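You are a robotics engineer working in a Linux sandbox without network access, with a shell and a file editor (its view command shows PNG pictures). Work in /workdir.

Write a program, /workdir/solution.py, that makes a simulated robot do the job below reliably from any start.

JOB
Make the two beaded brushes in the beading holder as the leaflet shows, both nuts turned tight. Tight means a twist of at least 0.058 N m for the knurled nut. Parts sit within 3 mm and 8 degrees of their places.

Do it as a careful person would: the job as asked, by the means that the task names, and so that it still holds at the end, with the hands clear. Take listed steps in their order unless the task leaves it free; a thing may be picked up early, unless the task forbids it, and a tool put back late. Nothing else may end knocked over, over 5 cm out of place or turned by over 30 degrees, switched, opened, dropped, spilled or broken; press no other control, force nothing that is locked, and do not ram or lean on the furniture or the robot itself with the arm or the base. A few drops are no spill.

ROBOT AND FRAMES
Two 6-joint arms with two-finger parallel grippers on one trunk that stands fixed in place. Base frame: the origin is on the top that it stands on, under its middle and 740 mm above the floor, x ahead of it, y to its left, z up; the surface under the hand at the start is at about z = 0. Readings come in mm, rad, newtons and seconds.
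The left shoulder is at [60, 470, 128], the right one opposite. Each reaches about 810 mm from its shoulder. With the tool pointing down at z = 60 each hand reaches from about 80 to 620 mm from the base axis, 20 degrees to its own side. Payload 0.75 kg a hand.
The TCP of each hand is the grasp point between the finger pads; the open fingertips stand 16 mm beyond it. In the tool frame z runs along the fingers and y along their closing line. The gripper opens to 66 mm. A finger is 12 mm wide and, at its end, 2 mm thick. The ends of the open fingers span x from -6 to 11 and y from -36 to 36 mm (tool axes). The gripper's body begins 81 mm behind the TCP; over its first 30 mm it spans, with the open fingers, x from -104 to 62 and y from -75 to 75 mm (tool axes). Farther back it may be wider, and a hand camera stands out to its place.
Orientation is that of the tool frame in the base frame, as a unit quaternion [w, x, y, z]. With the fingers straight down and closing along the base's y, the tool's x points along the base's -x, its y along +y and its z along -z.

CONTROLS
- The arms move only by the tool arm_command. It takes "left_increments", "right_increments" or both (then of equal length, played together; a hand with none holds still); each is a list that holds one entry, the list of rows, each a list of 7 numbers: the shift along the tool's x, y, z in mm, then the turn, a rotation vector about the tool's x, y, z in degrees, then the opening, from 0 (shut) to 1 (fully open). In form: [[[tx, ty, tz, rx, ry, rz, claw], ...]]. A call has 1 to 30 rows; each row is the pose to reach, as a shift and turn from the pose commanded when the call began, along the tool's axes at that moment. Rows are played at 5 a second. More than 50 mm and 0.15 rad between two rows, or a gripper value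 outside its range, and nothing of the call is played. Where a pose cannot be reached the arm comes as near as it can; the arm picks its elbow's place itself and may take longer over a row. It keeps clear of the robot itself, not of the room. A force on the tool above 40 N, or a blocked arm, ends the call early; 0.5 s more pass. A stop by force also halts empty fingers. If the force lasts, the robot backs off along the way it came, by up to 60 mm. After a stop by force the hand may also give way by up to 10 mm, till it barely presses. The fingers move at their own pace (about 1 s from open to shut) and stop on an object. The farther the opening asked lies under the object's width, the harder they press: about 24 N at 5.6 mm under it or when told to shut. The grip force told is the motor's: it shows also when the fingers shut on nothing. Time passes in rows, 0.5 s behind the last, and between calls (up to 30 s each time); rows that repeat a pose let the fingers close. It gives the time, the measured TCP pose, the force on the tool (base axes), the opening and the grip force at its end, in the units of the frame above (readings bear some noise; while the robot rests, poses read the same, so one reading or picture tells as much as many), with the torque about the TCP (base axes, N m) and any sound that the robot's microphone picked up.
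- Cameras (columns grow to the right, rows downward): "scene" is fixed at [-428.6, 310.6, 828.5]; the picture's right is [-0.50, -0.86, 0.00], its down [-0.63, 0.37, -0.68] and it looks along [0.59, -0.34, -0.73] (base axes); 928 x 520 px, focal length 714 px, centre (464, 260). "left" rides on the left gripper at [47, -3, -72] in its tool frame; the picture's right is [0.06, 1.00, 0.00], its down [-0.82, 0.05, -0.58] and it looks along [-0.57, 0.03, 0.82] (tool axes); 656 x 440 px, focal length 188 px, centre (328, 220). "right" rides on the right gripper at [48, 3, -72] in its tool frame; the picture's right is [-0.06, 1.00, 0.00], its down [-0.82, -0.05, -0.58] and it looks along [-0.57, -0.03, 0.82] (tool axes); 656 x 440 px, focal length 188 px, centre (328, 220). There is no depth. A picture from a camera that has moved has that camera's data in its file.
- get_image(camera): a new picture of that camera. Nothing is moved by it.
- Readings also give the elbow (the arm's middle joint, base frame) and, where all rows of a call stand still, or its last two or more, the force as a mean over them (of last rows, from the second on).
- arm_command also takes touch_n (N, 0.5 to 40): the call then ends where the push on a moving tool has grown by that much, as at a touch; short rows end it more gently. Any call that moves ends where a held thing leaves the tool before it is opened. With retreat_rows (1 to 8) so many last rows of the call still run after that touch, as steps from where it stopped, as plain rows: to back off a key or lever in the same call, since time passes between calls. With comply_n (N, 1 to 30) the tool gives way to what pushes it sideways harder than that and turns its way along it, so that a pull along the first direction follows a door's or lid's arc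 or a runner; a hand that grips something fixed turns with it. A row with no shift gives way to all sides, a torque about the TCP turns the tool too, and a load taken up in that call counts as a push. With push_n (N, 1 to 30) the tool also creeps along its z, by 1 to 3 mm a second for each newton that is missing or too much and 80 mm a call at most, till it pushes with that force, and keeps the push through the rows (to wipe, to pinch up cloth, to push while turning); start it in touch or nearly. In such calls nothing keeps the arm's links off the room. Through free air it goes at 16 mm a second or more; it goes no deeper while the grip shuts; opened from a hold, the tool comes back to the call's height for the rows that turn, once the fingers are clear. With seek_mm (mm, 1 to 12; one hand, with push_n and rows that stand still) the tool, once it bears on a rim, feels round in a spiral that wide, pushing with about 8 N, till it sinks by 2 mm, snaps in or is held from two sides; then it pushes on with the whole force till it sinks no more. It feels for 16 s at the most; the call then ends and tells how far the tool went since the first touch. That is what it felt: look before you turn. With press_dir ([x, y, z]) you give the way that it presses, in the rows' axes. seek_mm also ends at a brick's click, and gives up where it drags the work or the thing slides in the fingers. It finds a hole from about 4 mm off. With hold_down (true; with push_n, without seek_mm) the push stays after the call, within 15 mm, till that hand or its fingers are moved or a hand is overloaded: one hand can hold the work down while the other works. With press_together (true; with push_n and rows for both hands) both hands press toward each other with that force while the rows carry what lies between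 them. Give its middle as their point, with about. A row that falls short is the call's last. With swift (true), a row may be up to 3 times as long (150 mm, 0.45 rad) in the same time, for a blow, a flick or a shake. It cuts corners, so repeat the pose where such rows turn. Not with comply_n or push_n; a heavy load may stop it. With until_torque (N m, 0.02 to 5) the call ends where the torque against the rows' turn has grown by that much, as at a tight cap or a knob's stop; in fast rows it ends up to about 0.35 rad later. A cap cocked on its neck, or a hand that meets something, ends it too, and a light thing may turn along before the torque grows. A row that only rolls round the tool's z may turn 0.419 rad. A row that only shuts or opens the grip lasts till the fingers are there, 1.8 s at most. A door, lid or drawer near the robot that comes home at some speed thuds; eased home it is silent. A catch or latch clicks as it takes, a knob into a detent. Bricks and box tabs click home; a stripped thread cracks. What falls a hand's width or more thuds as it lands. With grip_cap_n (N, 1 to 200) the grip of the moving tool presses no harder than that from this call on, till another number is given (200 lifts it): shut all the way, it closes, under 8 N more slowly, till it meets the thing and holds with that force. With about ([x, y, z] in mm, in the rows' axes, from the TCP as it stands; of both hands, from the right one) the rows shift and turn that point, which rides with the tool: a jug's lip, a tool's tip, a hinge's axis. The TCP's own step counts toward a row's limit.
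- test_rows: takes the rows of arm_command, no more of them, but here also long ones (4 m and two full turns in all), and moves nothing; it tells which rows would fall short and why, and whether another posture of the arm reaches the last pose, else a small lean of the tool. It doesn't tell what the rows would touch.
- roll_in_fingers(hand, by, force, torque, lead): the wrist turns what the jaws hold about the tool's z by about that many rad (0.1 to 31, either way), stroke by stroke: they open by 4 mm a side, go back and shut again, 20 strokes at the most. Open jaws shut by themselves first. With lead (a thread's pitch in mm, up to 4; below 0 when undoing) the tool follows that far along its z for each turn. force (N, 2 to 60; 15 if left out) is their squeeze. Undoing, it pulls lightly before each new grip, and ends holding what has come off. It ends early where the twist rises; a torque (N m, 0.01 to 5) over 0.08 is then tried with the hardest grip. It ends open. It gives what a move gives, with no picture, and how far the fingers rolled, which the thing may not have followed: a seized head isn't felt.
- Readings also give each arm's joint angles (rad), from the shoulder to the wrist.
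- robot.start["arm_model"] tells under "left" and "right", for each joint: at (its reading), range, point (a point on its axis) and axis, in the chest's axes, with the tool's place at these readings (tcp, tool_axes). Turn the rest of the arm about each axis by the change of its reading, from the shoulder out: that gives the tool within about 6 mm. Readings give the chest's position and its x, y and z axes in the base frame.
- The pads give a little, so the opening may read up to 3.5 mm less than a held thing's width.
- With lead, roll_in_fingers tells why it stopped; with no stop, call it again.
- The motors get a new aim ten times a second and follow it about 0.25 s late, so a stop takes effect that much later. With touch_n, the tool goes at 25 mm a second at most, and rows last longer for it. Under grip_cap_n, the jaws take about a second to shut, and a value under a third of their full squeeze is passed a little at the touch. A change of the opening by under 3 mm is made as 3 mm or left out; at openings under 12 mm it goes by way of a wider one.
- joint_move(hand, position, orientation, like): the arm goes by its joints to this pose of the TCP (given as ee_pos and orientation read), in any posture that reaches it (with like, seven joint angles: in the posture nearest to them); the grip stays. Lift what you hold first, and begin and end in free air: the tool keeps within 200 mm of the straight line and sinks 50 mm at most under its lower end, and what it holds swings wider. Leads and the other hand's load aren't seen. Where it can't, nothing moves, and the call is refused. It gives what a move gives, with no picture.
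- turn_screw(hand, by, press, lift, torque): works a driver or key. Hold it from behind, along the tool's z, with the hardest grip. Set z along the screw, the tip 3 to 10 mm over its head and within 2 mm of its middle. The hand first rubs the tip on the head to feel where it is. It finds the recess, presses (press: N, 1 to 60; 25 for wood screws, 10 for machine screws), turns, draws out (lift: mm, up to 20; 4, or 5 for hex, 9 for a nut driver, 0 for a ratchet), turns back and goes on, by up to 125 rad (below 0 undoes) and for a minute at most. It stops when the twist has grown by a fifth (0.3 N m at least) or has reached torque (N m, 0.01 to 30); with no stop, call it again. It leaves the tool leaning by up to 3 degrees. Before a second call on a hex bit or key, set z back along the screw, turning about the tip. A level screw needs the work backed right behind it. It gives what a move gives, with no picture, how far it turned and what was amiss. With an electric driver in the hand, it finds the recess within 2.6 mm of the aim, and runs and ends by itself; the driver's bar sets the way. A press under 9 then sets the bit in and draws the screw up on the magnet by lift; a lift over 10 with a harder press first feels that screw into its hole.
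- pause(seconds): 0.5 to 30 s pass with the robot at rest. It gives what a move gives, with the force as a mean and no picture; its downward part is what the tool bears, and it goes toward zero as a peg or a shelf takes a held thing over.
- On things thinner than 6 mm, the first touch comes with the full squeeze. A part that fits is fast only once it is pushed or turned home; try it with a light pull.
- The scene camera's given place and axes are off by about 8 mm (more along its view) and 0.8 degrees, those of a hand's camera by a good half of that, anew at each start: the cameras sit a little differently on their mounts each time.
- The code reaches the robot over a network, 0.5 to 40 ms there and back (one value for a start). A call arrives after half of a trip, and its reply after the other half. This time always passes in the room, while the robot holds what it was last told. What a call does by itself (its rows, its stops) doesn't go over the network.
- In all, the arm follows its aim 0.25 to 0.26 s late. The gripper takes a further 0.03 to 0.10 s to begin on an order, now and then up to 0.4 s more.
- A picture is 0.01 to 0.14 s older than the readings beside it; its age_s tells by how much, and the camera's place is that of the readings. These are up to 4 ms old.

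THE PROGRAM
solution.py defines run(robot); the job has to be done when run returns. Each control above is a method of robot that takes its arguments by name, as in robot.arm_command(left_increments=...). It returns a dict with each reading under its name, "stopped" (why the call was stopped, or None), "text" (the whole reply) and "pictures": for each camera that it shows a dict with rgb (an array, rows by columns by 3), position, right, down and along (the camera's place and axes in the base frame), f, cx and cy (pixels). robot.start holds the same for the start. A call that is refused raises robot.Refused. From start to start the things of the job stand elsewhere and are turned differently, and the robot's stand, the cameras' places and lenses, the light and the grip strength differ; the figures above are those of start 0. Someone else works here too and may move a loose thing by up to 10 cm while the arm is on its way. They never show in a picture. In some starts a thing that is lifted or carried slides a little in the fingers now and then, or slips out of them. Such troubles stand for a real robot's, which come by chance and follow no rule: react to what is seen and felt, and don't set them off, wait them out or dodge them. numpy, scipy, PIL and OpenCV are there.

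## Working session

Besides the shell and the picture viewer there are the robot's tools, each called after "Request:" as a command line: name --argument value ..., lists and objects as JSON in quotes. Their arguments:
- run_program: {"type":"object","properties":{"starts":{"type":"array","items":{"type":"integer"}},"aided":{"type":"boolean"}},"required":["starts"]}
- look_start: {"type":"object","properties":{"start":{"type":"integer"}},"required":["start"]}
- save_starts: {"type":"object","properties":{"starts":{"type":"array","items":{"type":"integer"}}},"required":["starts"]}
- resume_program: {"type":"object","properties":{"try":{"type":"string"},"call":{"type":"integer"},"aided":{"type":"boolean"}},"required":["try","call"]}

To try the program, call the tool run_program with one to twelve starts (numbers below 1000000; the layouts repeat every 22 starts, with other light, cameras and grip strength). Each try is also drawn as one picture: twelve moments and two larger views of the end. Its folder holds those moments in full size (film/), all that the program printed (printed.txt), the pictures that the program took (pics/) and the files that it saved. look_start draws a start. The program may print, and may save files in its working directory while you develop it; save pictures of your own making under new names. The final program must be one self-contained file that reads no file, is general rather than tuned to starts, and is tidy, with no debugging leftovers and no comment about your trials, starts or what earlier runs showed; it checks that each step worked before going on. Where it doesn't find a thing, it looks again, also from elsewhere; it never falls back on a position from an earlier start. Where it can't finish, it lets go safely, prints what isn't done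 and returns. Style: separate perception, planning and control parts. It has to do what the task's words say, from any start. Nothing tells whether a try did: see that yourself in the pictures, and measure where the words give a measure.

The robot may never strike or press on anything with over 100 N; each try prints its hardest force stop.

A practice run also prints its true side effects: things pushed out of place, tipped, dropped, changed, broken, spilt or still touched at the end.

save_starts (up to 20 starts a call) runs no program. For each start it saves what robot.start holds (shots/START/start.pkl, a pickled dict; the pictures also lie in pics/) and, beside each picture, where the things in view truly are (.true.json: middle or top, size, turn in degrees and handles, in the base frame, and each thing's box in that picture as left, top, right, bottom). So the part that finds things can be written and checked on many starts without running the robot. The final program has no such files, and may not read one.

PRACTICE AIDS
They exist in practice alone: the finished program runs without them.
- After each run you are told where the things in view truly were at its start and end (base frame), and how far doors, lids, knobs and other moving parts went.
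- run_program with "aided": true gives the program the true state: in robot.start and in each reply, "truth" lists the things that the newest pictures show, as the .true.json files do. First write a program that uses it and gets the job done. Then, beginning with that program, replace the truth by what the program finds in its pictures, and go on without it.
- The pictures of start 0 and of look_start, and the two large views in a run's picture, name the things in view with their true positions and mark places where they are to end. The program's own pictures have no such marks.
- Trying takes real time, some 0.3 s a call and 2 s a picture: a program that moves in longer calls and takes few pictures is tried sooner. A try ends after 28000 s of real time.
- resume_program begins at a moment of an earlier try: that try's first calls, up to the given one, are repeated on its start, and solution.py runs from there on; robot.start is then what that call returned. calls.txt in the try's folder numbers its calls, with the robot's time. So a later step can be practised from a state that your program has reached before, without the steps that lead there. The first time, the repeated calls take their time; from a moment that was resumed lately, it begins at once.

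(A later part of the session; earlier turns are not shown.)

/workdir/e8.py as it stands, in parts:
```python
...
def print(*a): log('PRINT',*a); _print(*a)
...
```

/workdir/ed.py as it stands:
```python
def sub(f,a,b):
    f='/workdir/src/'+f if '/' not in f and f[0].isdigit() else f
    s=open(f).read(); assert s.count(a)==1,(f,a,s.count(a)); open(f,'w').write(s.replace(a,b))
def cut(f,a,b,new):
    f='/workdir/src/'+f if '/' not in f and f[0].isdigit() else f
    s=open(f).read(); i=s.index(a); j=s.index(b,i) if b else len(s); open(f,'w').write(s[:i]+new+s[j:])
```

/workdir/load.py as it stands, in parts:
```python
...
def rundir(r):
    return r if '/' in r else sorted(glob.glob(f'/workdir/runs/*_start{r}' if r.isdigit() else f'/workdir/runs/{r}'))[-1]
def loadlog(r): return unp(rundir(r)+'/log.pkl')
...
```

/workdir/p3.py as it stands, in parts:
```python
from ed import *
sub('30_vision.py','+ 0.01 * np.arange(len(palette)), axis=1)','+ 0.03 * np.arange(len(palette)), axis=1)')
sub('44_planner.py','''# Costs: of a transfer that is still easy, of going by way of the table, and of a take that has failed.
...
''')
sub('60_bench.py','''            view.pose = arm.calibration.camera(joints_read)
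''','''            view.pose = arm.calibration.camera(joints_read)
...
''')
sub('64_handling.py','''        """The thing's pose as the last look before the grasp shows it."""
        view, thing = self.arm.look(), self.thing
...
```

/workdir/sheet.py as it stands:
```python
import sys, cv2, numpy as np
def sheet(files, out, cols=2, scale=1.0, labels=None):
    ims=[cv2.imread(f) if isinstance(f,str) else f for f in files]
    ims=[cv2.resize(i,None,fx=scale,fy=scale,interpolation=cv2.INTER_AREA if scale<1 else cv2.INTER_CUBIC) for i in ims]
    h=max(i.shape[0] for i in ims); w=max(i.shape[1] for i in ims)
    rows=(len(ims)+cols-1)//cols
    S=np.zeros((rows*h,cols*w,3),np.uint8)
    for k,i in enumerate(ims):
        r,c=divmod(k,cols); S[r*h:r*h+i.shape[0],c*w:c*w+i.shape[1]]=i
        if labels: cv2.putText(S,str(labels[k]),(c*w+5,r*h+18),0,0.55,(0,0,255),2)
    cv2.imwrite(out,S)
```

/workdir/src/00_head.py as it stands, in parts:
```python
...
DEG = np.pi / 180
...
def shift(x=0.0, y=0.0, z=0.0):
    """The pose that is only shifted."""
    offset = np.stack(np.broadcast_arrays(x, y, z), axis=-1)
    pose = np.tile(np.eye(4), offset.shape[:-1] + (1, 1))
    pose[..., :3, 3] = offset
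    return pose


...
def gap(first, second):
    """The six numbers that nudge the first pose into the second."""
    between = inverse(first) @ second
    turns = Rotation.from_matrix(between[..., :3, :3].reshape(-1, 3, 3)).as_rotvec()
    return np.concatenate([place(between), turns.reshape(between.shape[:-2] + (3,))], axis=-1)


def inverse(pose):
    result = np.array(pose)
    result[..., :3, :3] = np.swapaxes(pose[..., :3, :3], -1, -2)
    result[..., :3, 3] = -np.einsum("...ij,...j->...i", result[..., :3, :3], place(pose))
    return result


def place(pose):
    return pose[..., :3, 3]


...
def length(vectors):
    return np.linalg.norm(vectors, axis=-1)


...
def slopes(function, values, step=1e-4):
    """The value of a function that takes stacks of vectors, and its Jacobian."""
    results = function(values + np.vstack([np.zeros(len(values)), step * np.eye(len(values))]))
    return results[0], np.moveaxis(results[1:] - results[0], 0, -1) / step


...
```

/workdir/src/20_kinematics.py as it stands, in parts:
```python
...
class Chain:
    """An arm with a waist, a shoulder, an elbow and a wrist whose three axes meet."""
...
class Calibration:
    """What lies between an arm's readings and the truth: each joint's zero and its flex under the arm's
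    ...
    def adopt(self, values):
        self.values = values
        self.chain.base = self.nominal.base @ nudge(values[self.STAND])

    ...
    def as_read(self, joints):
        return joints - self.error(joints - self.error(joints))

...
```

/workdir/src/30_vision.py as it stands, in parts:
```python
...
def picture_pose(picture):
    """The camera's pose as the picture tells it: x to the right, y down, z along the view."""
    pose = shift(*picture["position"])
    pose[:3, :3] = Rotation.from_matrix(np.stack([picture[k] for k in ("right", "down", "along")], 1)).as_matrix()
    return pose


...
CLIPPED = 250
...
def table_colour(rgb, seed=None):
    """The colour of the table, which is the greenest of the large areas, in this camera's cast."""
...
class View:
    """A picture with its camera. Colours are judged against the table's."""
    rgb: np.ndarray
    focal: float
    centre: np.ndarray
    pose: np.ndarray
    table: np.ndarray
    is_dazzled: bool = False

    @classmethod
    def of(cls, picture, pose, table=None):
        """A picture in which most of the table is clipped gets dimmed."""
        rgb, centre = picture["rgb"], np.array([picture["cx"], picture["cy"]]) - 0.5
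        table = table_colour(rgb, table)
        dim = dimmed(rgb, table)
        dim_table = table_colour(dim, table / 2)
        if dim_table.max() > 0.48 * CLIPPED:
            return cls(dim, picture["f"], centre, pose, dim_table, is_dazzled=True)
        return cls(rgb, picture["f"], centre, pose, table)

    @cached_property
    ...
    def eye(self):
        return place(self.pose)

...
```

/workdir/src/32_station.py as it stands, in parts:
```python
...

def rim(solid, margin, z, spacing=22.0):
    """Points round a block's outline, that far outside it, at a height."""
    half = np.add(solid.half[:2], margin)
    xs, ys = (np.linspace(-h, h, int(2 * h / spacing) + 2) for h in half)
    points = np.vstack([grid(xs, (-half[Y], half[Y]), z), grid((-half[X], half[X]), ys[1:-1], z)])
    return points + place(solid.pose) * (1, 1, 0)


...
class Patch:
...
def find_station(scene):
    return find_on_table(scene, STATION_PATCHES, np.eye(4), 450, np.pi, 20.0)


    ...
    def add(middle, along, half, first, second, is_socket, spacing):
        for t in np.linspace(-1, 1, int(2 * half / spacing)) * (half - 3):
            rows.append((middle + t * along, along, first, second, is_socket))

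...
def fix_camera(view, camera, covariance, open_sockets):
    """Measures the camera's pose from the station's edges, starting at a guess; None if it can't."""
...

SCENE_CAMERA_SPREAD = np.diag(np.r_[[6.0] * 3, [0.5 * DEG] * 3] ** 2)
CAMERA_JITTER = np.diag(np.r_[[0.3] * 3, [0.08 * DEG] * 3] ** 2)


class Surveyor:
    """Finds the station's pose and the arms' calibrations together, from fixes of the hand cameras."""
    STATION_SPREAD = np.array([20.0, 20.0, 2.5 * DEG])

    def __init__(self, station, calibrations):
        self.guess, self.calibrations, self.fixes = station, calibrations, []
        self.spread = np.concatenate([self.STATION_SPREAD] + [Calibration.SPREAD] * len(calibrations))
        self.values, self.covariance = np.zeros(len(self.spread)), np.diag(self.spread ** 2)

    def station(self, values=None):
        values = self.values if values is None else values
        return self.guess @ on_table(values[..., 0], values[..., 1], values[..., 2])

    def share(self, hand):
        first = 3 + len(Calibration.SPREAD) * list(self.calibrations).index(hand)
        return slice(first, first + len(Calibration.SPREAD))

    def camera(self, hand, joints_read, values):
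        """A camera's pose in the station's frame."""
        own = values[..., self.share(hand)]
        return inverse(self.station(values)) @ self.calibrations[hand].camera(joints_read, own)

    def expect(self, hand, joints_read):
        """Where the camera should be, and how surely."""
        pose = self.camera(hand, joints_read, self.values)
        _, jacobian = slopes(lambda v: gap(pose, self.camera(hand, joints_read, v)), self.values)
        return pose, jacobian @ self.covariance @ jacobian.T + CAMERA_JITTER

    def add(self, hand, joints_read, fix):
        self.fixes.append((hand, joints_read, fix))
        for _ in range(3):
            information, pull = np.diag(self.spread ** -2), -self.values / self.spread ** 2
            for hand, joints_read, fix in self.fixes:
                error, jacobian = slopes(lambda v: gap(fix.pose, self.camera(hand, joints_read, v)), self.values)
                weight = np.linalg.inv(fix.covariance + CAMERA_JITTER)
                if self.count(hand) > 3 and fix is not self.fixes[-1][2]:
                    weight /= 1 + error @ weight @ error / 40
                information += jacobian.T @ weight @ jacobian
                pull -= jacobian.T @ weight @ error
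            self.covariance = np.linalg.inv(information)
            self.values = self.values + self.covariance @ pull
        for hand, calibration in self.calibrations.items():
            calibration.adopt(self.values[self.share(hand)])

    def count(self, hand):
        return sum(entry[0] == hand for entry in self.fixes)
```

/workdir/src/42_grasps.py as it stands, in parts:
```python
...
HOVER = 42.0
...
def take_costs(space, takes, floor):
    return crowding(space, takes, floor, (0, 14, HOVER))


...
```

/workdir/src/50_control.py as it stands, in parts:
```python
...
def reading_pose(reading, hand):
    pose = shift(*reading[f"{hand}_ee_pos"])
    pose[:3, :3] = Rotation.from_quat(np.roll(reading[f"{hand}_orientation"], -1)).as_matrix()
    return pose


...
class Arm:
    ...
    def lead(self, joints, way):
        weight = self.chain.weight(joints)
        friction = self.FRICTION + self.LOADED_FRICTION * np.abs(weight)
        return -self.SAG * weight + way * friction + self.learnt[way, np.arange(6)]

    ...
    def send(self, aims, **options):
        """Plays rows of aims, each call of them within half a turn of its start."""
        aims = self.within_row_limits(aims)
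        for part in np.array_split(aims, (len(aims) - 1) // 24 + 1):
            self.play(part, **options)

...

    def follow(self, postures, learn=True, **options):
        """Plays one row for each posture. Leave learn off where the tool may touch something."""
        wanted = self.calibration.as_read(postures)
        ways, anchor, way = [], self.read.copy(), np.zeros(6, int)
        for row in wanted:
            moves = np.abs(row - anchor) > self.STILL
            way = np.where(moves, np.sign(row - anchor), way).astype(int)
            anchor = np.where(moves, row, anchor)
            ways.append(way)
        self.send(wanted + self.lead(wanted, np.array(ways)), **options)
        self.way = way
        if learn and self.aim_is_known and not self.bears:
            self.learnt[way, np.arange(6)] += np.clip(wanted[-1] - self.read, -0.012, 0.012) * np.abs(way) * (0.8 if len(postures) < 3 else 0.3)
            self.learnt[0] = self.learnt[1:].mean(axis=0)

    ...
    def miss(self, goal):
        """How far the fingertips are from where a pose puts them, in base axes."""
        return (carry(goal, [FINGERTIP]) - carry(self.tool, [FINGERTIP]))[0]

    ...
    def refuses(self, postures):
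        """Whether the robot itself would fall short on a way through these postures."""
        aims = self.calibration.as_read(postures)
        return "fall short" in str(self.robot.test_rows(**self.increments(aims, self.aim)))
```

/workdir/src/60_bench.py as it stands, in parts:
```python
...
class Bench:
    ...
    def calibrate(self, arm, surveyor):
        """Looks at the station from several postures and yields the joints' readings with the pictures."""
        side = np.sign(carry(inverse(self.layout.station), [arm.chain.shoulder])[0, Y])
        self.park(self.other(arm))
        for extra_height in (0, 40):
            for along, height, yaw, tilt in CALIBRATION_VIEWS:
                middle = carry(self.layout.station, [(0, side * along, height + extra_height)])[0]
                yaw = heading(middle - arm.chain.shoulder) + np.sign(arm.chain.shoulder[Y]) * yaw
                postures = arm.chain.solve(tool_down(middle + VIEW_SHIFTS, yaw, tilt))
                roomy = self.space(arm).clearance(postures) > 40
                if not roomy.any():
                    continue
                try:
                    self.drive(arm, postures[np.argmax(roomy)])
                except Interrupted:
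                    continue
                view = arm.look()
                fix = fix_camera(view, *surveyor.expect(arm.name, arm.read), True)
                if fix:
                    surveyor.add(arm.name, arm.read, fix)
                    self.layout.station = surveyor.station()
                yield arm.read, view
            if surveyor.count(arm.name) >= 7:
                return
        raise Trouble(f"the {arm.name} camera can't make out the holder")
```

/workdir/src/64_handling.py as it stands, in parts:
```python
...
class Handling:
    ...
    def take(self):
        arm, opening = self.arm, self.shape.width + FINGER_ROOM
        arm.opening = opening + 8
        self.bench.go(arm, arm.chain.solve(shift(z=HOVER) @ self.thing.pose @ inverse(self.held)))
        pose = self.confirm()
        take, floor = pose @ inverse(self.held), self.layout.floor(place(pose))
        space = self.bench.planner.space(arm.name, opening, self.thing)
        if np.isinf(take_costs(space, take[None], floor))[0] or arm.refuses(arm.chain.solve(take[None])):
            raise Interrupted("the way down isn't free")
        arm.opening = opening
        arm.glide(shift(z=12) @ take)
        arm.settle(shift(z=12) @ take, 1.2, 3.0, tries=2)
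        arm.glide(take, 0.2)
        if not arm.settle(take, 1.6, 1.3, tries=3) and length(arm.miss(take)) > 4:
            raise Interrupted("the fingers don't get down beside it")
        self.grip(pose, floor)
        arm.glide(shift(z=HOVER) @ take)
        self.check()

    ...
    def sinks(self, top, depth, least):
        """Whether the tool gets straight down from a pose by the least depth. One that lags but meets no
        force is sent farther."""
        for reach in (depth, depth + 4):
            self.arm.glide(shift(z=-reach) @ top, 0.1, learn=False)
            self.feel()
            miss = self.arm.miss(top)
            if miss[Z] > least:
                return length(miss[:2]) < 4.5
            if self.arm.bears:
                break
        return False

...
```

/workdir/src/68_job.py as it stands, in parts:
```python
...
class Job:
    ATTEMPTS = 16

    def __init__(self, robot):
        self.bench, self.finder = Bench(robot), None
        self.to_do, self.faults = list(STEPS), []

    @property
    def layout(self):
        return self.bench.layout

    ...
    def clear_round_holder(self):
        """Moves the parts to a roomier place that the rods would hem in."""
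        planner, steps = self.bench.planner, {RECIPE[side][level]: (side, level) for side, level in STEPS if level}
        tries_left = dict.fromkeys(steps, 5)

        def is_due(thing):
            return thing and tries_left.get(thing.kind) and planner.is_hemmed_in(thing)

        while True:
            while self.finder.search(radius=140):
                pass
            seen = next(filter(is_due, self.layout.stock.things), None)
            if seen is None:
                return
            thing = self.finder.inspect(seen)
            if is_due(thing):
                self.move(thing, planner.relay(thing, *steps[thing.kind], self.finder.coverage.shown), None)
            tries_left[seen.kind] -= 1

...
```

```bash
cd /workdir && cat > p4.py <<'E'
from ed import *
cut('32_station.py','''class Surveyor:''','''    def station(self, values=None):''','''class Surveyor:
    """Finds the station's pose and the arms' calibrations together, from fixes of the hand cameras."""
    STATION_SPREAD = np.array([20.0, 20.0, 2.5 * DEG])
    DISCORD = 40.0

    def __init__(self, station, calibrations):
        self.guess, self.calibrations = station, calibrations
        self.shots, self.fixes = {hand: [] for hand in calibrations}, []
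        self.spread = np.concatenate([self.STATION_SPREAD] + [Calibration.SPREAD] * len(calibrations))
        self.values, self.covariance = np.zeros(len(self.spread)), np.diag(self.spread ** 2)

''')
cut('32_station.py','''    def add(self, hand, joints_read, fix):''',None,'''    def add(self, hand, joints_read, view):
        """Takes a picture in. A false fix leads the later ones astray; so where several pictures go
        unexplained, all of this hand's are tried anew, the latest first."""
        self.shots[hand].append((joints_read, view))
        self.measure(hand, joints_read, view)
        if self.agreeing(hand) < len(self.shots[hand]) - 1:
            other = copy(self)
            other.fixes = [entry for entry in self.fixes if entry[0] != hand]
            other.solve()
            for shot in self.shots[hand][::-1]:
                other.measure(hand, *shot)
            if other.agreeing(hand) > self.agreeing(hand):
                self.fixes, self.values, self.covariance = other.fixes, other.values, other.covariance
        for name, calibration in self.calibrations.items():
            calibration.adopt(self.values[self.share(name)])

    def measure(self, hand, joints_read, view):
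        fix = fix_camera(view, *self.expect(hand, joints_read), True)
        if fix:
            self.fixes.append((hand, joints_read, fix))
            self.solve()

    def solve(self):
        for _ in range(3):
            information, pull = np.diag(self.spread ** -2), -self.values / self.spread ** 2
            for hand, joints_read, fix in self.fixes:
                error, jacobian = slopes(lambda v: gap(fix.pose, self.camera(hand, joints_read, v)), self.values)
                weight = fix.weight
                if sum(entry[0] == hand for entry in self.fixes) > 3 and fix is not self.fixes[-1][2]:
                    weight = weight / (1 + error @ weight @ error / self.DISCORD)
                information += jacobian.T @ weight @ jacobian
                pull -= jacobian.T @ weight @ error
            self.covariance = np.linalg.inv(information)
            self.values = self.values + self.covariance @ pull

    def discords(self, hand):
        errors = [(gap(fix.pose, self.camera(hand, joints_read, self.values)), fix)
                  for name, joints_read, fix in self.fixes if name == hand]
        return np.array([error @ fix.weight @ error for error, fix in errors])

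    def agreeing(self, hand):
        """How many of a hand's fixes the calibration explains."""
        return np.sum(self.discords(hand) < self.DISCORD)
''')
sub('32_station.py','''    pose: np.ndarray
    covariance: np.ndarray

''','''    pose: np.ndarray
    covariance: np.ndarray

    @property
    def weight(self):
        return np.linalg.inv(self.covariance + CAMERA_JITTER)

''')
sub('32_station.py','''SCENE_CAMERA_SPREAD = np.diag(np.r_[[6.0] * 3, [0.5 * DEG] * 3] ** 2)
CAMERA_JITTER = np.diag(np.r_[[0.3] * 3, [0.08 * DEG] * 3] ** 2)


''','')
sub('32_station.py','''def rim(solid, margin, z, spacing=22.0):''','''SCENE_CAMERA_SPREAD = np.diag(np.r_[[6.0] * 3, [0.5 * DEG] * 3] ** 2)
CAMERA_JITTER = np.diag(np.r_[[0.3] * 3, [0.08 * DEG] * 3] ** 2)


def rim(solid, margin, z, spacing=22.0):''')
sub('60_bench.py','''                fix = fix_camera(view, *surveyor.expect(arm.name, arm.read), True)
                if fix:
                    surveyor.add(arm.name, arm.read, fix)
                    self.layout.station = surveyor.station()
''','''                surveyor.add(arm.name, arm.read, view)
                self.layout.station = surveyor.station()
''')
sub('60_bench.py','surveyor.count(arm.name) >= 7','surveyor.agreeing(arm.name) >= 7')
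sub('30_vision.py','''        if dim_table.max() > 0.48 * CLIPPED:''','''        if table.max() > 0.78 * CLIPPED and dim_table.max() > 0.48 * CLIPPED:''')
sub('64_handling.py','return length(miss[:2]) < 4.5','return length(miss[:2]) < 1.5 * miss[Z]')
sub('64_handling.py','''        if np.isinf(take_costs(space, take[None], floor))[0] or arm.refuses(arm.chain.solve(take[None])):
''','''        down_and_up = arm.chain.solve(shift(z=np.array([12, 0, 5, HOVER])) @ take)
        if np.isinf(take_costs(space, take[None], floor))[0] or arm.refuses(down_and_up):
''')
cut('50_control.py','''    def follow(self, postures''','''        if learn and self.aim_is_known''','''    def ways(self, rows):
        """For each row of joint angles, the way that each joint has last gone since now."""
        ways, anchor, way = [], self.read.copy(), np.zeros(6, int)
        for row in rows:
            moves = np.abs(row - anchor) > self.STILL
            way = np.where(moves, np.sign(row - anchor), way).astype(int)
            anchor = np.where(moves, row, anchor)
            ways.append(way)
        return np.array(ways)

    def follow(self, postures, learn=True, **options):
        """Plays one row for each posture. Leave learn off where the tool may touch something."""
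        wanted = self.calibration.as_read(postures)
        ways = self.ways(wanted)
        self.send(wanted + self.lead(wanted, ways), **options)
        self.way = ways[-1]
''')
sub('50_control.py','''            self.learnt[way, np.arange(6)] += np.clip(wanted[-1] - self.read, -0.012, 0.012) * np.abs(way) * (0.8 if len(postures) < 3 else 0.3)
''','''            left = np.clip(wanted[-1] - self.read, -0.012, 0.012) * np.abs(self.way)
            self.learnt[self.way, np.arange(6)] += left * (0.8 if len(postures) < 3 else 0.3)
''')
sub('50_control.py','''        aims = self.calibration.as_read(postures)
        return "fall short"''','''        wanted = self.calibration.as_read(postures)
        aims = wanted + self.lead(wanted, self.ways(wanted))
        return "fall short"''')
sub('68_job.py','ATTEMPTS = 16','ATTEMPTS = 30')
sub('68_job.py','dict.fromkeys(steps, 5)','dict.fromkeys(steps, 8)')
E
python p4.py; cat > t73.py <<'E'
from load import *
import time
def go(r,order=None,verbose=False):
    calls,notes=loadlog(r); V=[n for n in notes if n['kind']=='view']; start=calls[0][2]
    files=sorted((f for f in glob.glob(r+'/pics/*.png') if not f.split('/')[-1].startswith('000') and 'scene' not in f),key=lambda f:int(f.split('/')[-1].split('_')[0]))
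    cal={}
    for h in('left','right'):
        ch=Chain(start['arm_model'][h],start['chest position'][Z]); cal[h]=Calibration(ch,inverse(reading_pose(start,h))@picture_pose(start['pictures'][h]))
    P=calls[1][2]['pictures']['scene']; P['rgb']=cv2.imread(r+'/pics/001_scene.png')[:,:,::-1].copy()
    st,_=find_station(View.of(P,picture_pose(P))); sv=Surveyor(st,cal); tab={}; t=time.time(); raw=[]
    for n,f in list(zip(V,files))[:20]:
        if n['n']>47: break
        h=n['hand']; rgb=cv2.imread(f)[:,:,::-1].copy(); raw.append(int(table_colour(rgb,tab.get(h))[1])); v=View.of(dict(rgb=rgb,f=187.7,cx=328,cy=220),np.eye(4),tab.get(h)); tab[h]=v.table
        sv.add(h,n['read'],v)
        if verbose: print(n['n'],v.is_dazzled,raw[-1],sv.discords(h).round())
    print(r[5:],round(time.time()-t),place(sv.station())[:2].round(),*[(len(sv.shots[h]),sv.discords(h).round().astype(int).tolist()) for h in cal],flush=True)
    if verbose: print(cal['right'].values[12:15])
if len(sys.argv)>1: go(rundir(sys.argv[1]),verbose=True)
else:
    for r in sorted(glob.glob('runs/03[23]_*')): go(r)
E
python t73.py 033_start140; python t73.py
```

```text
6 False 153 [0.]
8 False 152 [1. 1.]
10 False 154 [1. 1. 1.]
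12 False 139 [5. 3. 1. 1.]
14 False 141 [7. 3. 2. 1. 2.]
16 False 141 [5. 4. 3. 1. 3. 2.]
18 False 145 [5. 8. 4. 2. 3. 1. 9.]
20 False 165 [8. 8. 5. 3. 2. 1. 9. 4.]
22 False 155 [10.  7.  5.  2.  3.  2. 10.  4.  4.]
24 False 158 [9. 7. 6. 3. 3. 0. 8. 5. 5. 4.]
27 True 236 [0.]
29 True 227 [ 3. 11.]
31 False 159 [ 6. 14.  8.]
33 True 231 [ 6. 14.  8.]
35 True 237 [ 6. 14.  8.]
37 False 159 [ 6. 14.  8.]
39 False 186 [ 6. 14.  8.]
41 True 202 [14. 25. 11.  8.]
43 True 228 [15.  2.  4.  3.  1.  6.]
45 True 214 [14.  4.  4.  3.  1.  6.  2.]
dir/runs/033_start140 7 [167. -53.] (10, [9, 7, 6, 3, 3, 0, 8, 5, 5, 4]) (10, [14, 4, 4, 3, 1, 6, 2])
[-5.62  5.39 -4.26]
032_start118 2 [165. -51.] (10, [9, 1, 2, 3, 1, 0, 2, 3, 2, 1]) (10, [0, 5, 3, 2, 3, 3, 0, 2, 2, 1])
032_start119 2 [162. -46.] (10, [10, 2, 4, 4, 7, 0, 1, 3, 4, 3]) (10, [2, 3, 2, 5, 2, 3, 4, 3, 1, 4])
032_start120 2 [169. -51.] (10, [16, 0, 3, 3, 2, 1, 2, 3, 2, 1]) (10, [0, 2, 1, 4, 2, 1, 1, 1, 0, 2])
032_start121 2 [164. -51.] (10, [8, 1, 2, 3, 4, 1, 5, 2, 2, 2]) (10, [0, 3, 1, 5, 7, 0, 2, 2, 3, 3])
032_start122 2 [168. -53.] (10, [8, 1, 2, 3, 3, 0, 2, 2, 2, 1]) (10, [2, 2, 2, 1, 4, 1, 3, 1, 3, 1])
032_start123 2 [163.  49.] (10, [14, 1, 1, 5, 3, 2, 1, 8, 0, 2]) (10, [1, 2, 1, 2, 2, 2, 1, 2, 2, 1])
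032_start124 2 [140. -51.] (10, [1, 3, 2, 2, 4, 1, 2, 2, 1, 2]) (10, [2, 1, 4, 1, 1, 0, 2, 0, 1, 2])
032_start125 2 [161. -51.] (10, [9, 1, 1, 1, 1, 1, 1, 1, 2, 1]) (10, [1, 3, 2, 2, 3, 1, 1, 1, 2, 3])
032_start126 2 [163. -50.] (10, [6, 2, 1, 2, 1, 0, 1, 3, 2, 2]) (10, [1, 1, 3, 2, 2, 0, 1, 0, 1, 2])
032_start127 2 [166.  -1.] (10, [9, 1, 1, 6, 2, 1, 1, 3, 2, 2]) (10, [1, 9, 2, 3, 3, 1, 0, 1, 1, 1])
032_start128 2 [165.  54.] (10, [5, 2, 2, 3, 2, 2, 2, 7, 2, 3]) (10, [5, 2, 2, 1, 3, 4, 3, 4, 7, 2])
032_start129 2 [168.  49.] (10, [11, 1, 4, 2, 5, 1, 2, 3, 7, 6]) (10, [2, 3, 1, 2, 2, 1, 1, 4, 1, 3])
033_start130 2 [161. -49.] (10, [18, 2, 2, 2, 2, 1, 3, 5, 2, 1]) (10, [2, 1, 3, 1, 3, 1, 0, 1, 1, 2])
033_start131 2 [116. -49.] (10, [7, 2, 1, 3, 2, 1, 4, 2, 2, 1]) (10, [1, 2, 3, 2, 1, 1, 2, 1, 1, 1])
033_start132 2 [170. -51.] (10, [11, 2, 3, 3, 1, 1, 1, 3, 1, 1]) (10, [1, 2, 1, 2, 1, 0, 2, 1, 1, 5])
033_start133 2 [162.  50.] (10, [1, 1, 3, 3, 3, 1, 2, 1, 2, 2]) (10, [1, 1, 1, 1, 1, 2, 1, 1, 2, 1])
033_start134 2 [165.  48.] (10, [32, 9, 8, 3, 2, 2, 3, 6, 2]) (10, [9, 8, 4, 2, 7, 4, 5, 7, 3, 2])
033_start135 2 [168. -49.] (10, [14, 2, 2, 2, 2, 2, 2, 2, 2, 2]) (10, [2, 1, 2, 3, 7, 1, 1, 1, 3, 3])
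033_start136 2 [168. -51.] (10, [5, 1, 1, 1, 1, 1, 1, 2, 1, 1]) (10, [1, 8, 1, 2, 4, 1, 1, 2, 1, 6])
033_start137 2 [170. -52.] (10, [9, 3, 2, 3, 2, 1, 2, 0, 3, 1]) (10, [1, 1, 2, 4, 3, 1, 1, 1, 2, 3])
033_start138 2 [163. -49.] (10, [7, 1, 0, 4, 1, 1, 1, 2, 2, 1]) (10, [1, 1, 1, 2, 2, 2, 2, 1, 1, 4])
033_start139 2 [167. -49.] (10, [12, 2, 2, 0, 1, 1, 1, 2, 1, 1]) (10, [1, 4, 1, 3, 1, 3, 1, 3, 2, 4])
033_start140 6 [167. -53.] (10, [9, 7, 6, 3, 3, 0, 8, 5, 5, 4]) (10, [14, 4, 4, 3, 1, 6, 2])
033_start141 2 [162. -45.] (10, [16, 1, 2, 4, 1, 1, 1, 1, 3, 1]) (10, [2, 5, 1, 3, 3, 1, 1, 2, 2, 6])
```

```bash
cd /workdir && ls && wc -l src/*.py && cat src/30_vision.py
```

```text
along.pkl
build.py
calib.pkl
cubes.pkl
devhook.py
dv.py
e1.py
e2.py
e3.py
e4.py
e5.py
e6.py
e7.py
e8.py
e9.py
ed.py
fx.pkl
kin.pkl
load.py
old
p1.py
p2.py
p3.py
p4.py
pics
plot.py
runs
sheet.py
shots
solution.py
src
start0
t1.py
t10.py
t11.py
t12.py
t13.py
t14.py
t15.py
t16.py
t17.py
t18.py
t19.py
t2.py
t20.py
t21.py
t22.py
t23.py
t24.py
t25.py
t26.py
t27.py
t28.py
t29.py
t3.py
t30.py
t31.py
t32.py
t33.py
t34.py
t35.py
t36.py
t37.py
t38.py
t39.py
t4.py
t40.py
t41.py
t42.py
t43.py
t44.py
t45.py
t5.py
t50.py
t51.py
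t52.py
t53.py
t54.py
t55.py
t56.py
t57.py
t58.py
t59.py
t6.py
t60.py
t61.py
t62.py
t63.py
t64.py
t65.py
t66.py
t67.py
t68.py
t69.py
t7.py
t70.py
t71.py
t72.py
t73.py
t8.py
t9.py
v
x_self.py
x_skew.py
   167 src/00_head.py
   159 src/10_facts.py
   102 src/20_kinematics.py
   187 src/30_vision.py
   260 src/32_station.py
   289 src/34_parts.py
    69 src/35_stack.py
   156 src/36_stock.py
    81 src/38_layout.py
   187 src/40_paths.py
   159 src/42_grasps.py
   197 src/44_planner.py
   219 src/50_control.py
   107 src/60_bench.py
   120 src/62_finder.py
   234 src/64_handling.py
   164 src/66_nut.py
   132 src/68_job.py
  2989 total
# ======================================================================================================
# PERCEPTION: pictures
# ======================================================================================================

def picture_pose(picture):
    """The camera's pose as the picture tells it: x to the right, y down, z along the view."""
    pose = shift(*picture["position"])
    pose[:3, :3] = Rotation.from_matrix(np.stack([picture[k] for k in ("right", "down", "along")], 1)).as_matrix()
    return pose


def chroma(rgb):
    """The logarithms of red and of blue over green; shade leaves them nearly as they are."""
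    logs = np.log(rgb + 8.0)
    return logs[..., ::2] - logs[..., 1:2]


class Colours:
    """Colours that are scaled so that the table in full light is (100, 100, 100)."""

    def __init__(self, values):
        self.values, self.tint, self.light = values, chroma(values), values.mean(axis=-1)
        self.hue, self.strength = heading(self.tint) / DEG, length(self.tint)

    def are(self, name):
        """Whether they have one of the TINTS, or the table's own."""
        if name == "table":
            return (length((self.tint - (0.01, -0.02)) / (0.08, 0.13)) < 1) & (self.light > 30) & (self.light < 145)
        (low, high), (least, most) = TINTS[name]
        return (((self.hue - low) % 360 < high - low) & (self.strength > least) & (self.strength < most)
                & (self.light > (48 if name == "pale" else 24)))

    @cached_property
    def backdrop(self):
        return self.are("table") | self.are("wood")

    @cached_property
    def black(self):
        """The robot's own colour."""
        return (self.light < 24) | ((self.light < 38) & ~self.backdrop & (self.strength < 0.27))


CLIPPED = 250
USUAL_TINTS = np.array([(0, 0, 0), (0.34, 0, -0.22), (0.25, 0, -0.65), (0.5, 0, 0.2)])


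def dimmed(rgb, table):
    """A picture as it would be at half the brightness. Clipped channels are filled in from that of the
    USUAL_TINTS (table, wood, gold, pink) which suits the others best; plain white counts as table."""
    result, clipped = rgb / 2, np.any(rgb >= CLIPPED, axis=-1)
    values, palette = rgb[clipped][:, None] + 1.0, np.log(table) + USUAL_TINTS
    excess, sound = np.log(values) - palette, values <= CLIPPED
    level = np.where(sound.any(axis=-1), np.sum(excess * sound, axis=-1) / np.maximum(sound.sum(axis=-1), 1), excess.max(axis=-1))
    misfit = excess - level[..., None]
    best = np.argmin(length(np.where(sound, misfit, np.maximum(misfit, 0))) + 0.03 * np.arange(len(palette)), axis=1)
    result[clipped] *= np.exp(np.maximum(-misfit, 0) * ~sound)[np.arange(len(best)), best]
    return result.clip(0, 255).astype(np.uint8)


def table_colour(rgb, seed=None):
    """The colour of the table, which is the greenest of the large areas, in this camera's cast."""
    pixels = cv2.blur(rgb, (3, 3))[::3, ::3].reshape(-1, 3).astype(np.float32)
    pixels = pixels[(pixels.mean(axis=1) > 60) & (pixels.max(axis=1) < CLIPPED)]
    tints = chroma(pixels)
    if seed is None:
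        low, high = np.percentile(tints[:, 0], (2, 8))
        seed = np.median(pixels[(tints[:, 0] >= low) & (tints[:, 0] <= high)], axis=0)
    for _ in range(4):
        near = length((tints - chroma(seed)) / (0.05, 0.09)) < 1
        if near.sum() > 600:
            seed = np.median(pixels[near], axis=0)
    return seed


@dataclass
class View:
    """A picture with its camera. Colours are judged against the table's."""
    rgb: np.ndarray
    focal: float
    centre: np.ndarray
    pose: np.ndarray
    table: np.ndarray
    is_dazzled: bool = False

    @classmethod
    def of(cls, picture, pose, table=None):
        """A picture in which most of the table is clipped gets dimmed."""
        rgb, centre = picture["rgb"], np.array([picture["cx"], picture["cy"]]) - 0.5
        table = table_colour(rgb, table)
        dim = dimmed(rgb, table)
        dim_table = table_colour(dim, table / 2)
        if table.max() > 0.78 * CLIPPED and dim_table.max() > 0.48 * CLIPPED:
            return cls(dim, picture["f"], centre, pose, dim_table, is_dazzled=True)
        return cls(rgb, picture["f"], centre, pose, table)

    @cached_property
    def colour(self):
        return cv2.GaussianBlur(self.rgb.astype(np.float32), (0, 0), 0.6) * np.float32(100 / self.table)

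    @cached_property
    def colours(self):
        return Colours(cv2.GaussianBlur(self.colour, (0, 0), 0.7))

    @cached_property
    def glare(self):
        return (self.rgb[..., :2].min(axis=-1) > 205) & ~self.colours.backdrop

    @cached_property
    def gilded(self):
        """Glare with gold at its rim: a lamp that is mirrored in gold may look white."""
        _, labels = cv2.connectedComponents(self.glare.astype(np.uint8))
        rims = np.where(self.glare, 0, ndimage.maximum_filter(labels, 7)).ravel()
        golden = np.bincount(rims, self.colours.are("golden").ravel(), labels.max() + 1)
        is_gold = golden > 0.07 * np.bincount(rims, minlength=len(golden))
        return ndimage.maximum_filter(self.glare & is_gold[labels], 3)

    def tinted(self, name):
        """Where the picture shows things of one of the TINTS."""
        return self.colours.are(name) | self.gilded if name == "golden" else self.colours.are(name) & ~self.gilded

    @property
    def eye(self):
        return place(self.pose)

    def seen_from(self, frame):
        """The same picture with its camera's pose given in another frame."""
        view = copy(self)
        view.pose = inverse(frame) @ self.pose
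        return view

    def project(self, points, pose=None):
        """Pixels of points in the base frame; NaN for those behind the camera."""
        local = carry(inverse(self.pose if pose is None else pose), points)
        depth = np.where(local[..., 2:] > 5, local[..., 2:], np.nan)
        return local[..., :2] / depth * self.focal + self.centre

    def rays(self, pixels):
        flat = (np.asarray(pixels) - self.centre) / self.focal
        return unit(np.concatenate([flat, np.ones_like(flat[..., :1])], axis=-1) @ self.pose[:3, :3].T)

    def at_height(self, pixels, z):
        """Where the pixels' rays meet a level plane."""
        rays = self.rays(pixels)
        return self.eye + rays * ((z - self.eye[Z]) / rays[..., Z])[..., None]

    def shows(self, pixels, border=0):
        return np.all((pixels >= border) & (pixels <= np.array(self.rgb.shape[1::-1]) - 1 - border), axis=-1)


def sample(image, pixels):
    """The image's values at these pixels, and zero outside it."""
    pixels = np.nan_to_num(pixels, nan=-9.0).clip(-9, 9999).astype(np.float32)
    rows = pixels.reshape(-1, pixels.shape[-2], 2)
    values = cv2.remap(np.asarray(image, np.float32), rows, None, cv2.INTER_LINEAR)
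    return values.reshape(pixels.shape[:-1] + image.shape[2:])


EDGE_STEP = 0.5


def profiles(view, pixels, normals, reach):
    """Colours along lines across an outline: the offsets, and for each offset the colour a little
    inside it, just inside it, just outside it and a little outside it."""
    offsets = np.arange(-reach - 2, reach + 2.01, EDGE_STEP)
    colours = sample(view.colour, pixels[:, None] + offsets[:, None] * normals[:, None])
    return offsets[4:-4], (colours[:, :-8], colours[:, 3:-5], colours[:, 5:-3], colours[:, 8:])


def best_edges(offsets, strength, allowed, least):
    """On each line, the offset of the strongest allowed edge, nearer ones being preferred, or NaN."""
    before, here, after = strength[:, :-2], strength[:, 1:-1], strength[:, 2:]
    peaks = allowed[:, 1:-1] & (here >= before) & (here >= after) & (here > least)
    best = np.argmax(peaks * here * np.exp(-0.5 * (offsets[1:-1] / offsets[-1]) ** 2), axis=1)
    pick = np.arange(len(best)), best
    bend = np.minimum(before[pick] - 2 * here[pick] + after[pick], -1e-6)
    return np.where(peaks[pick], offsets[1:-1][best] + 0.5 * EDGE_STEP * (before[pick] - after[pick]) / bend, np.nan)


def robust_fit(residuals, values, prior, scale, rounds=4):
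    """Values near zero (prior: their inverse covariance) that make most residuals small.
    Gives them, the residuals, and the normal equations of the residuals alone."""
    for _ in range(rounds):
        errors, jacobian = map(np.nan_to_num, slopes(residuals, values))
        weighted = jacobian.T / (scale ** 2 + errors ** 2)
        information, pull = weighted @ jacobian, weighted @ (jacobian @ values - errors)
        values = np.linalg.solve(information + prior, pull)
    return values, residuals(values[None])[0], (information, pull)
```

```bash
cd /workdir && cat t72.py t73.py build.py ed.py load.py
```

```text
from load import *
import re
n=0
for d in sorted(glob.glob('shots/*'))+['runs/032_start122']:
    for c in('left','right','scene'):
        v=View.of(dict(rgb=cv2.imread(d+f'/pics/000_{c}.png')[:,:,::-1].copy(),f=1,cx=1,cy=1),np.eye(4)); n+=1
        if v.is_dazzled: print(d,c,v.table)
print(n)
for f in sorted(glob.glob('runs/032_start122/pics/*left.png'))[:200]:
    v=View.of(dict(rgb=cv2.imread(f)[:,:,::-1].copy(),f=1,cx=1,cy=1),np.eye(4),np.array([190.,225,190])); print(int(v.table[1]),end='* ' if v.is_dazzled else ' ')
from load import *
import time
def go(r,order=None,verbose=False):
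    calls,notes=loadlog(r); V=[n for n in notes if n['kind']=='view']; start=calls[0][2]
    files=sorted((f for f in glob.glob(r+'/pics/*.png') if not f.split('/')[-1].startswith('000') and 'scene' not in f),key=lambda f:int(f.split('/')[-1].split('_')[0]))
    cal={}
    for h in('left','right'):
        ch=Chain(start['arm_model'][h],start['chest position'][Z]); cal[h]=Calibration(ch,inverse(reading_pose(start,h))@picture_pose(start['pictures'][h]))
    P=calls[1][2]['pictures']['scene']; P['rgb']=cv2.imread(r+'/pics/001_scene.png')[:,:,::-1].copy()
    st,_=find_station(View.of(P,picture_pose(P))); sv=Surveyor(st,cal); tab={}; t=time.time(); raw=[]
    for n,f in list(zip(V,files))[:20]:
        if n['n']>47: break
        h=n['hand']; rgb=cv2.imread(f)[:,:,::-1].copy(); raw.append(int(table_colour(rgb,tab.get(h))[1])); v=View.of(dict(rgb=rgb,f=187.7,cx=328,cy=220),np.eye(4),tab.get(h)); tab[h]=v.table
        sv.add(h,n['read'],v)
        if verbose: print(n['n'],v.is_dazzled,raw[-1],sv.discords(h).round())
    print(r[5:],round(time.time()-t),place(sv.station())[:2].round(),*[(len(sv.shots[h]),sv.discords(h).round().astype(int).tolist()) for h in cal],flush=True)
    if verbose: print(cal['right'].values[12:15])
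if len(sys.argv)>1: go(rundir(sys.argv[1]),verbose=True)
else:
    for r in sorted(glob.glob('runs/03[23]_*')): go(r)
"""python build.py [dev experiment file]"""
import glob, sys
text='\n\n'.join(open(f).read() for f in sorted(glob.glob('/workdir/src/*.py')))
if len(sys.argv)>1: text+=open('/workdir/devhook.py').read()+'\n'+''.join(open(f).read() for f in sys.argv[1:])
compile(text,'solution.py','exec'); open('/workdir/solution.py','w').write(text); print(len(text.split('\n')),'lines')
def sub(f,a,b):
    f='/workdir/src/'+f if '/' not in f and f[0].isdigit() else f
    s=open(f).read(); assert s.count(a)==1,(f,a,s.count(a)); open(f,'w').write(s.replace(a,b))
def cut(f,a,b,new):
    f='/workdir/src/'+f if '/' not in f and f[0].isdigit() else f
    s=open(f).read(); i=s.index(a); j=s.index(b,i) if b else len(s); open(f,'w').write(s[:i]+new+s[j:])
"""dev: exec the sources into one namespace"""
import glob, sys, types, pickle, json
m=types.ModuleType('sol'); sys.modules['sol']=m
for f in sorted(glob.glob('/workdir/src/*.py')): exec(compile(open(f).read(),f,'exec'),m.__dict__)
globals().update({k:v for k,v in m.__dict__.items() if not k.startswith('__')})
from sheet import sheet
np.set_printoptions(precision=2,suppress=True,linewidth=190)
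class U(pickle.Unpickler):
    def find_class(s,mod,name):
        if mod.split('.')[0] not in('numpy','builtins','collections','scipy','copyreg') and name in m.__dict__: return m.__dict__[name]
        return super().find_class(mod,name)
def unp(f): return U(open(f,'rb')).load()
def truth0(s):
    th={}
    for f in glob.glob(f'/workdir/shots/{s}/pics/*.true.json'):
        for t in json.load(open(f))['things']: th[t['name'],tuple(t['centre'])]=t
    return list(th.values())
class U2(pickle.Unpickler):
    def persistent_load(s,p): return None if p[0]=='robot' else KINDS[p[1]] if p[0]=='kind' else m.__dict__[p[1]]
def unp(f): return U2(open(f,'rb')).load()
def rundir(r):
    return r if '/' in r else sorted(glob.glob(f'/workdir/runs/*_start{r}' if r.isdigit() else f'/workdir/runs/{r}'))[-1]
def loadlog(r): return unp(rundir(r)+'/log.pkl')
import functools
@functools.cache
def picfiles(d):
    calls,notes=unp(d+'/log.pkl'); files=sorted((f for f in glob.glob(d+'/pics/*.png') if not f.split('/')[-1].startswith('000')),key=lambda f:int(f.split('/')[-1].split('_')[0]))
    hand=[f for f in files if 'scene' not in f]; V=[n for n in notes if n['kind']=='view']
    return {n['n']:f for n,f in zip(V[::-1],hand[::-1])} if len(hand)>=len(V) else {n['n']:f for n,f in zip(V,hand)}
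def getview(r,nt,cal=None):
    rgb=cv2.imread(picfiles(rundir(r))[nt['n']])[:,:,::-1].copy()
    return View(rgb,187.7,np.array([327.5,219.5]),nt['pose'] if cal is None else cal.camera(nt['read']),nt['table'])
def crop(v,u,h=32,s=2,pts=(),gamma=1):
    x,y=np.int32(np.round(u)); im=cv2.resize(cv2.copyMakeBorder(v.rgb[:,:,::-1],200,200,200,200,0)[y+200-h:y+201+h,x+200-h:x+201+h],None,fx=s,fy=s,interpolation=cv2.INTER_CUBIC)
    if gamma!=1: im=np.uint8(255*(im/255)**gamma)
    for P,c in pts:
        for p in np.reshape(P,(-1,2)):
            if np.isfinite(p).all(): cv2.circle(im,np.int32(((p-[x-h,y-h]+.5)*s-.5)*16),12,c,-1,cv2.LINE_AA,4)
    return im
```

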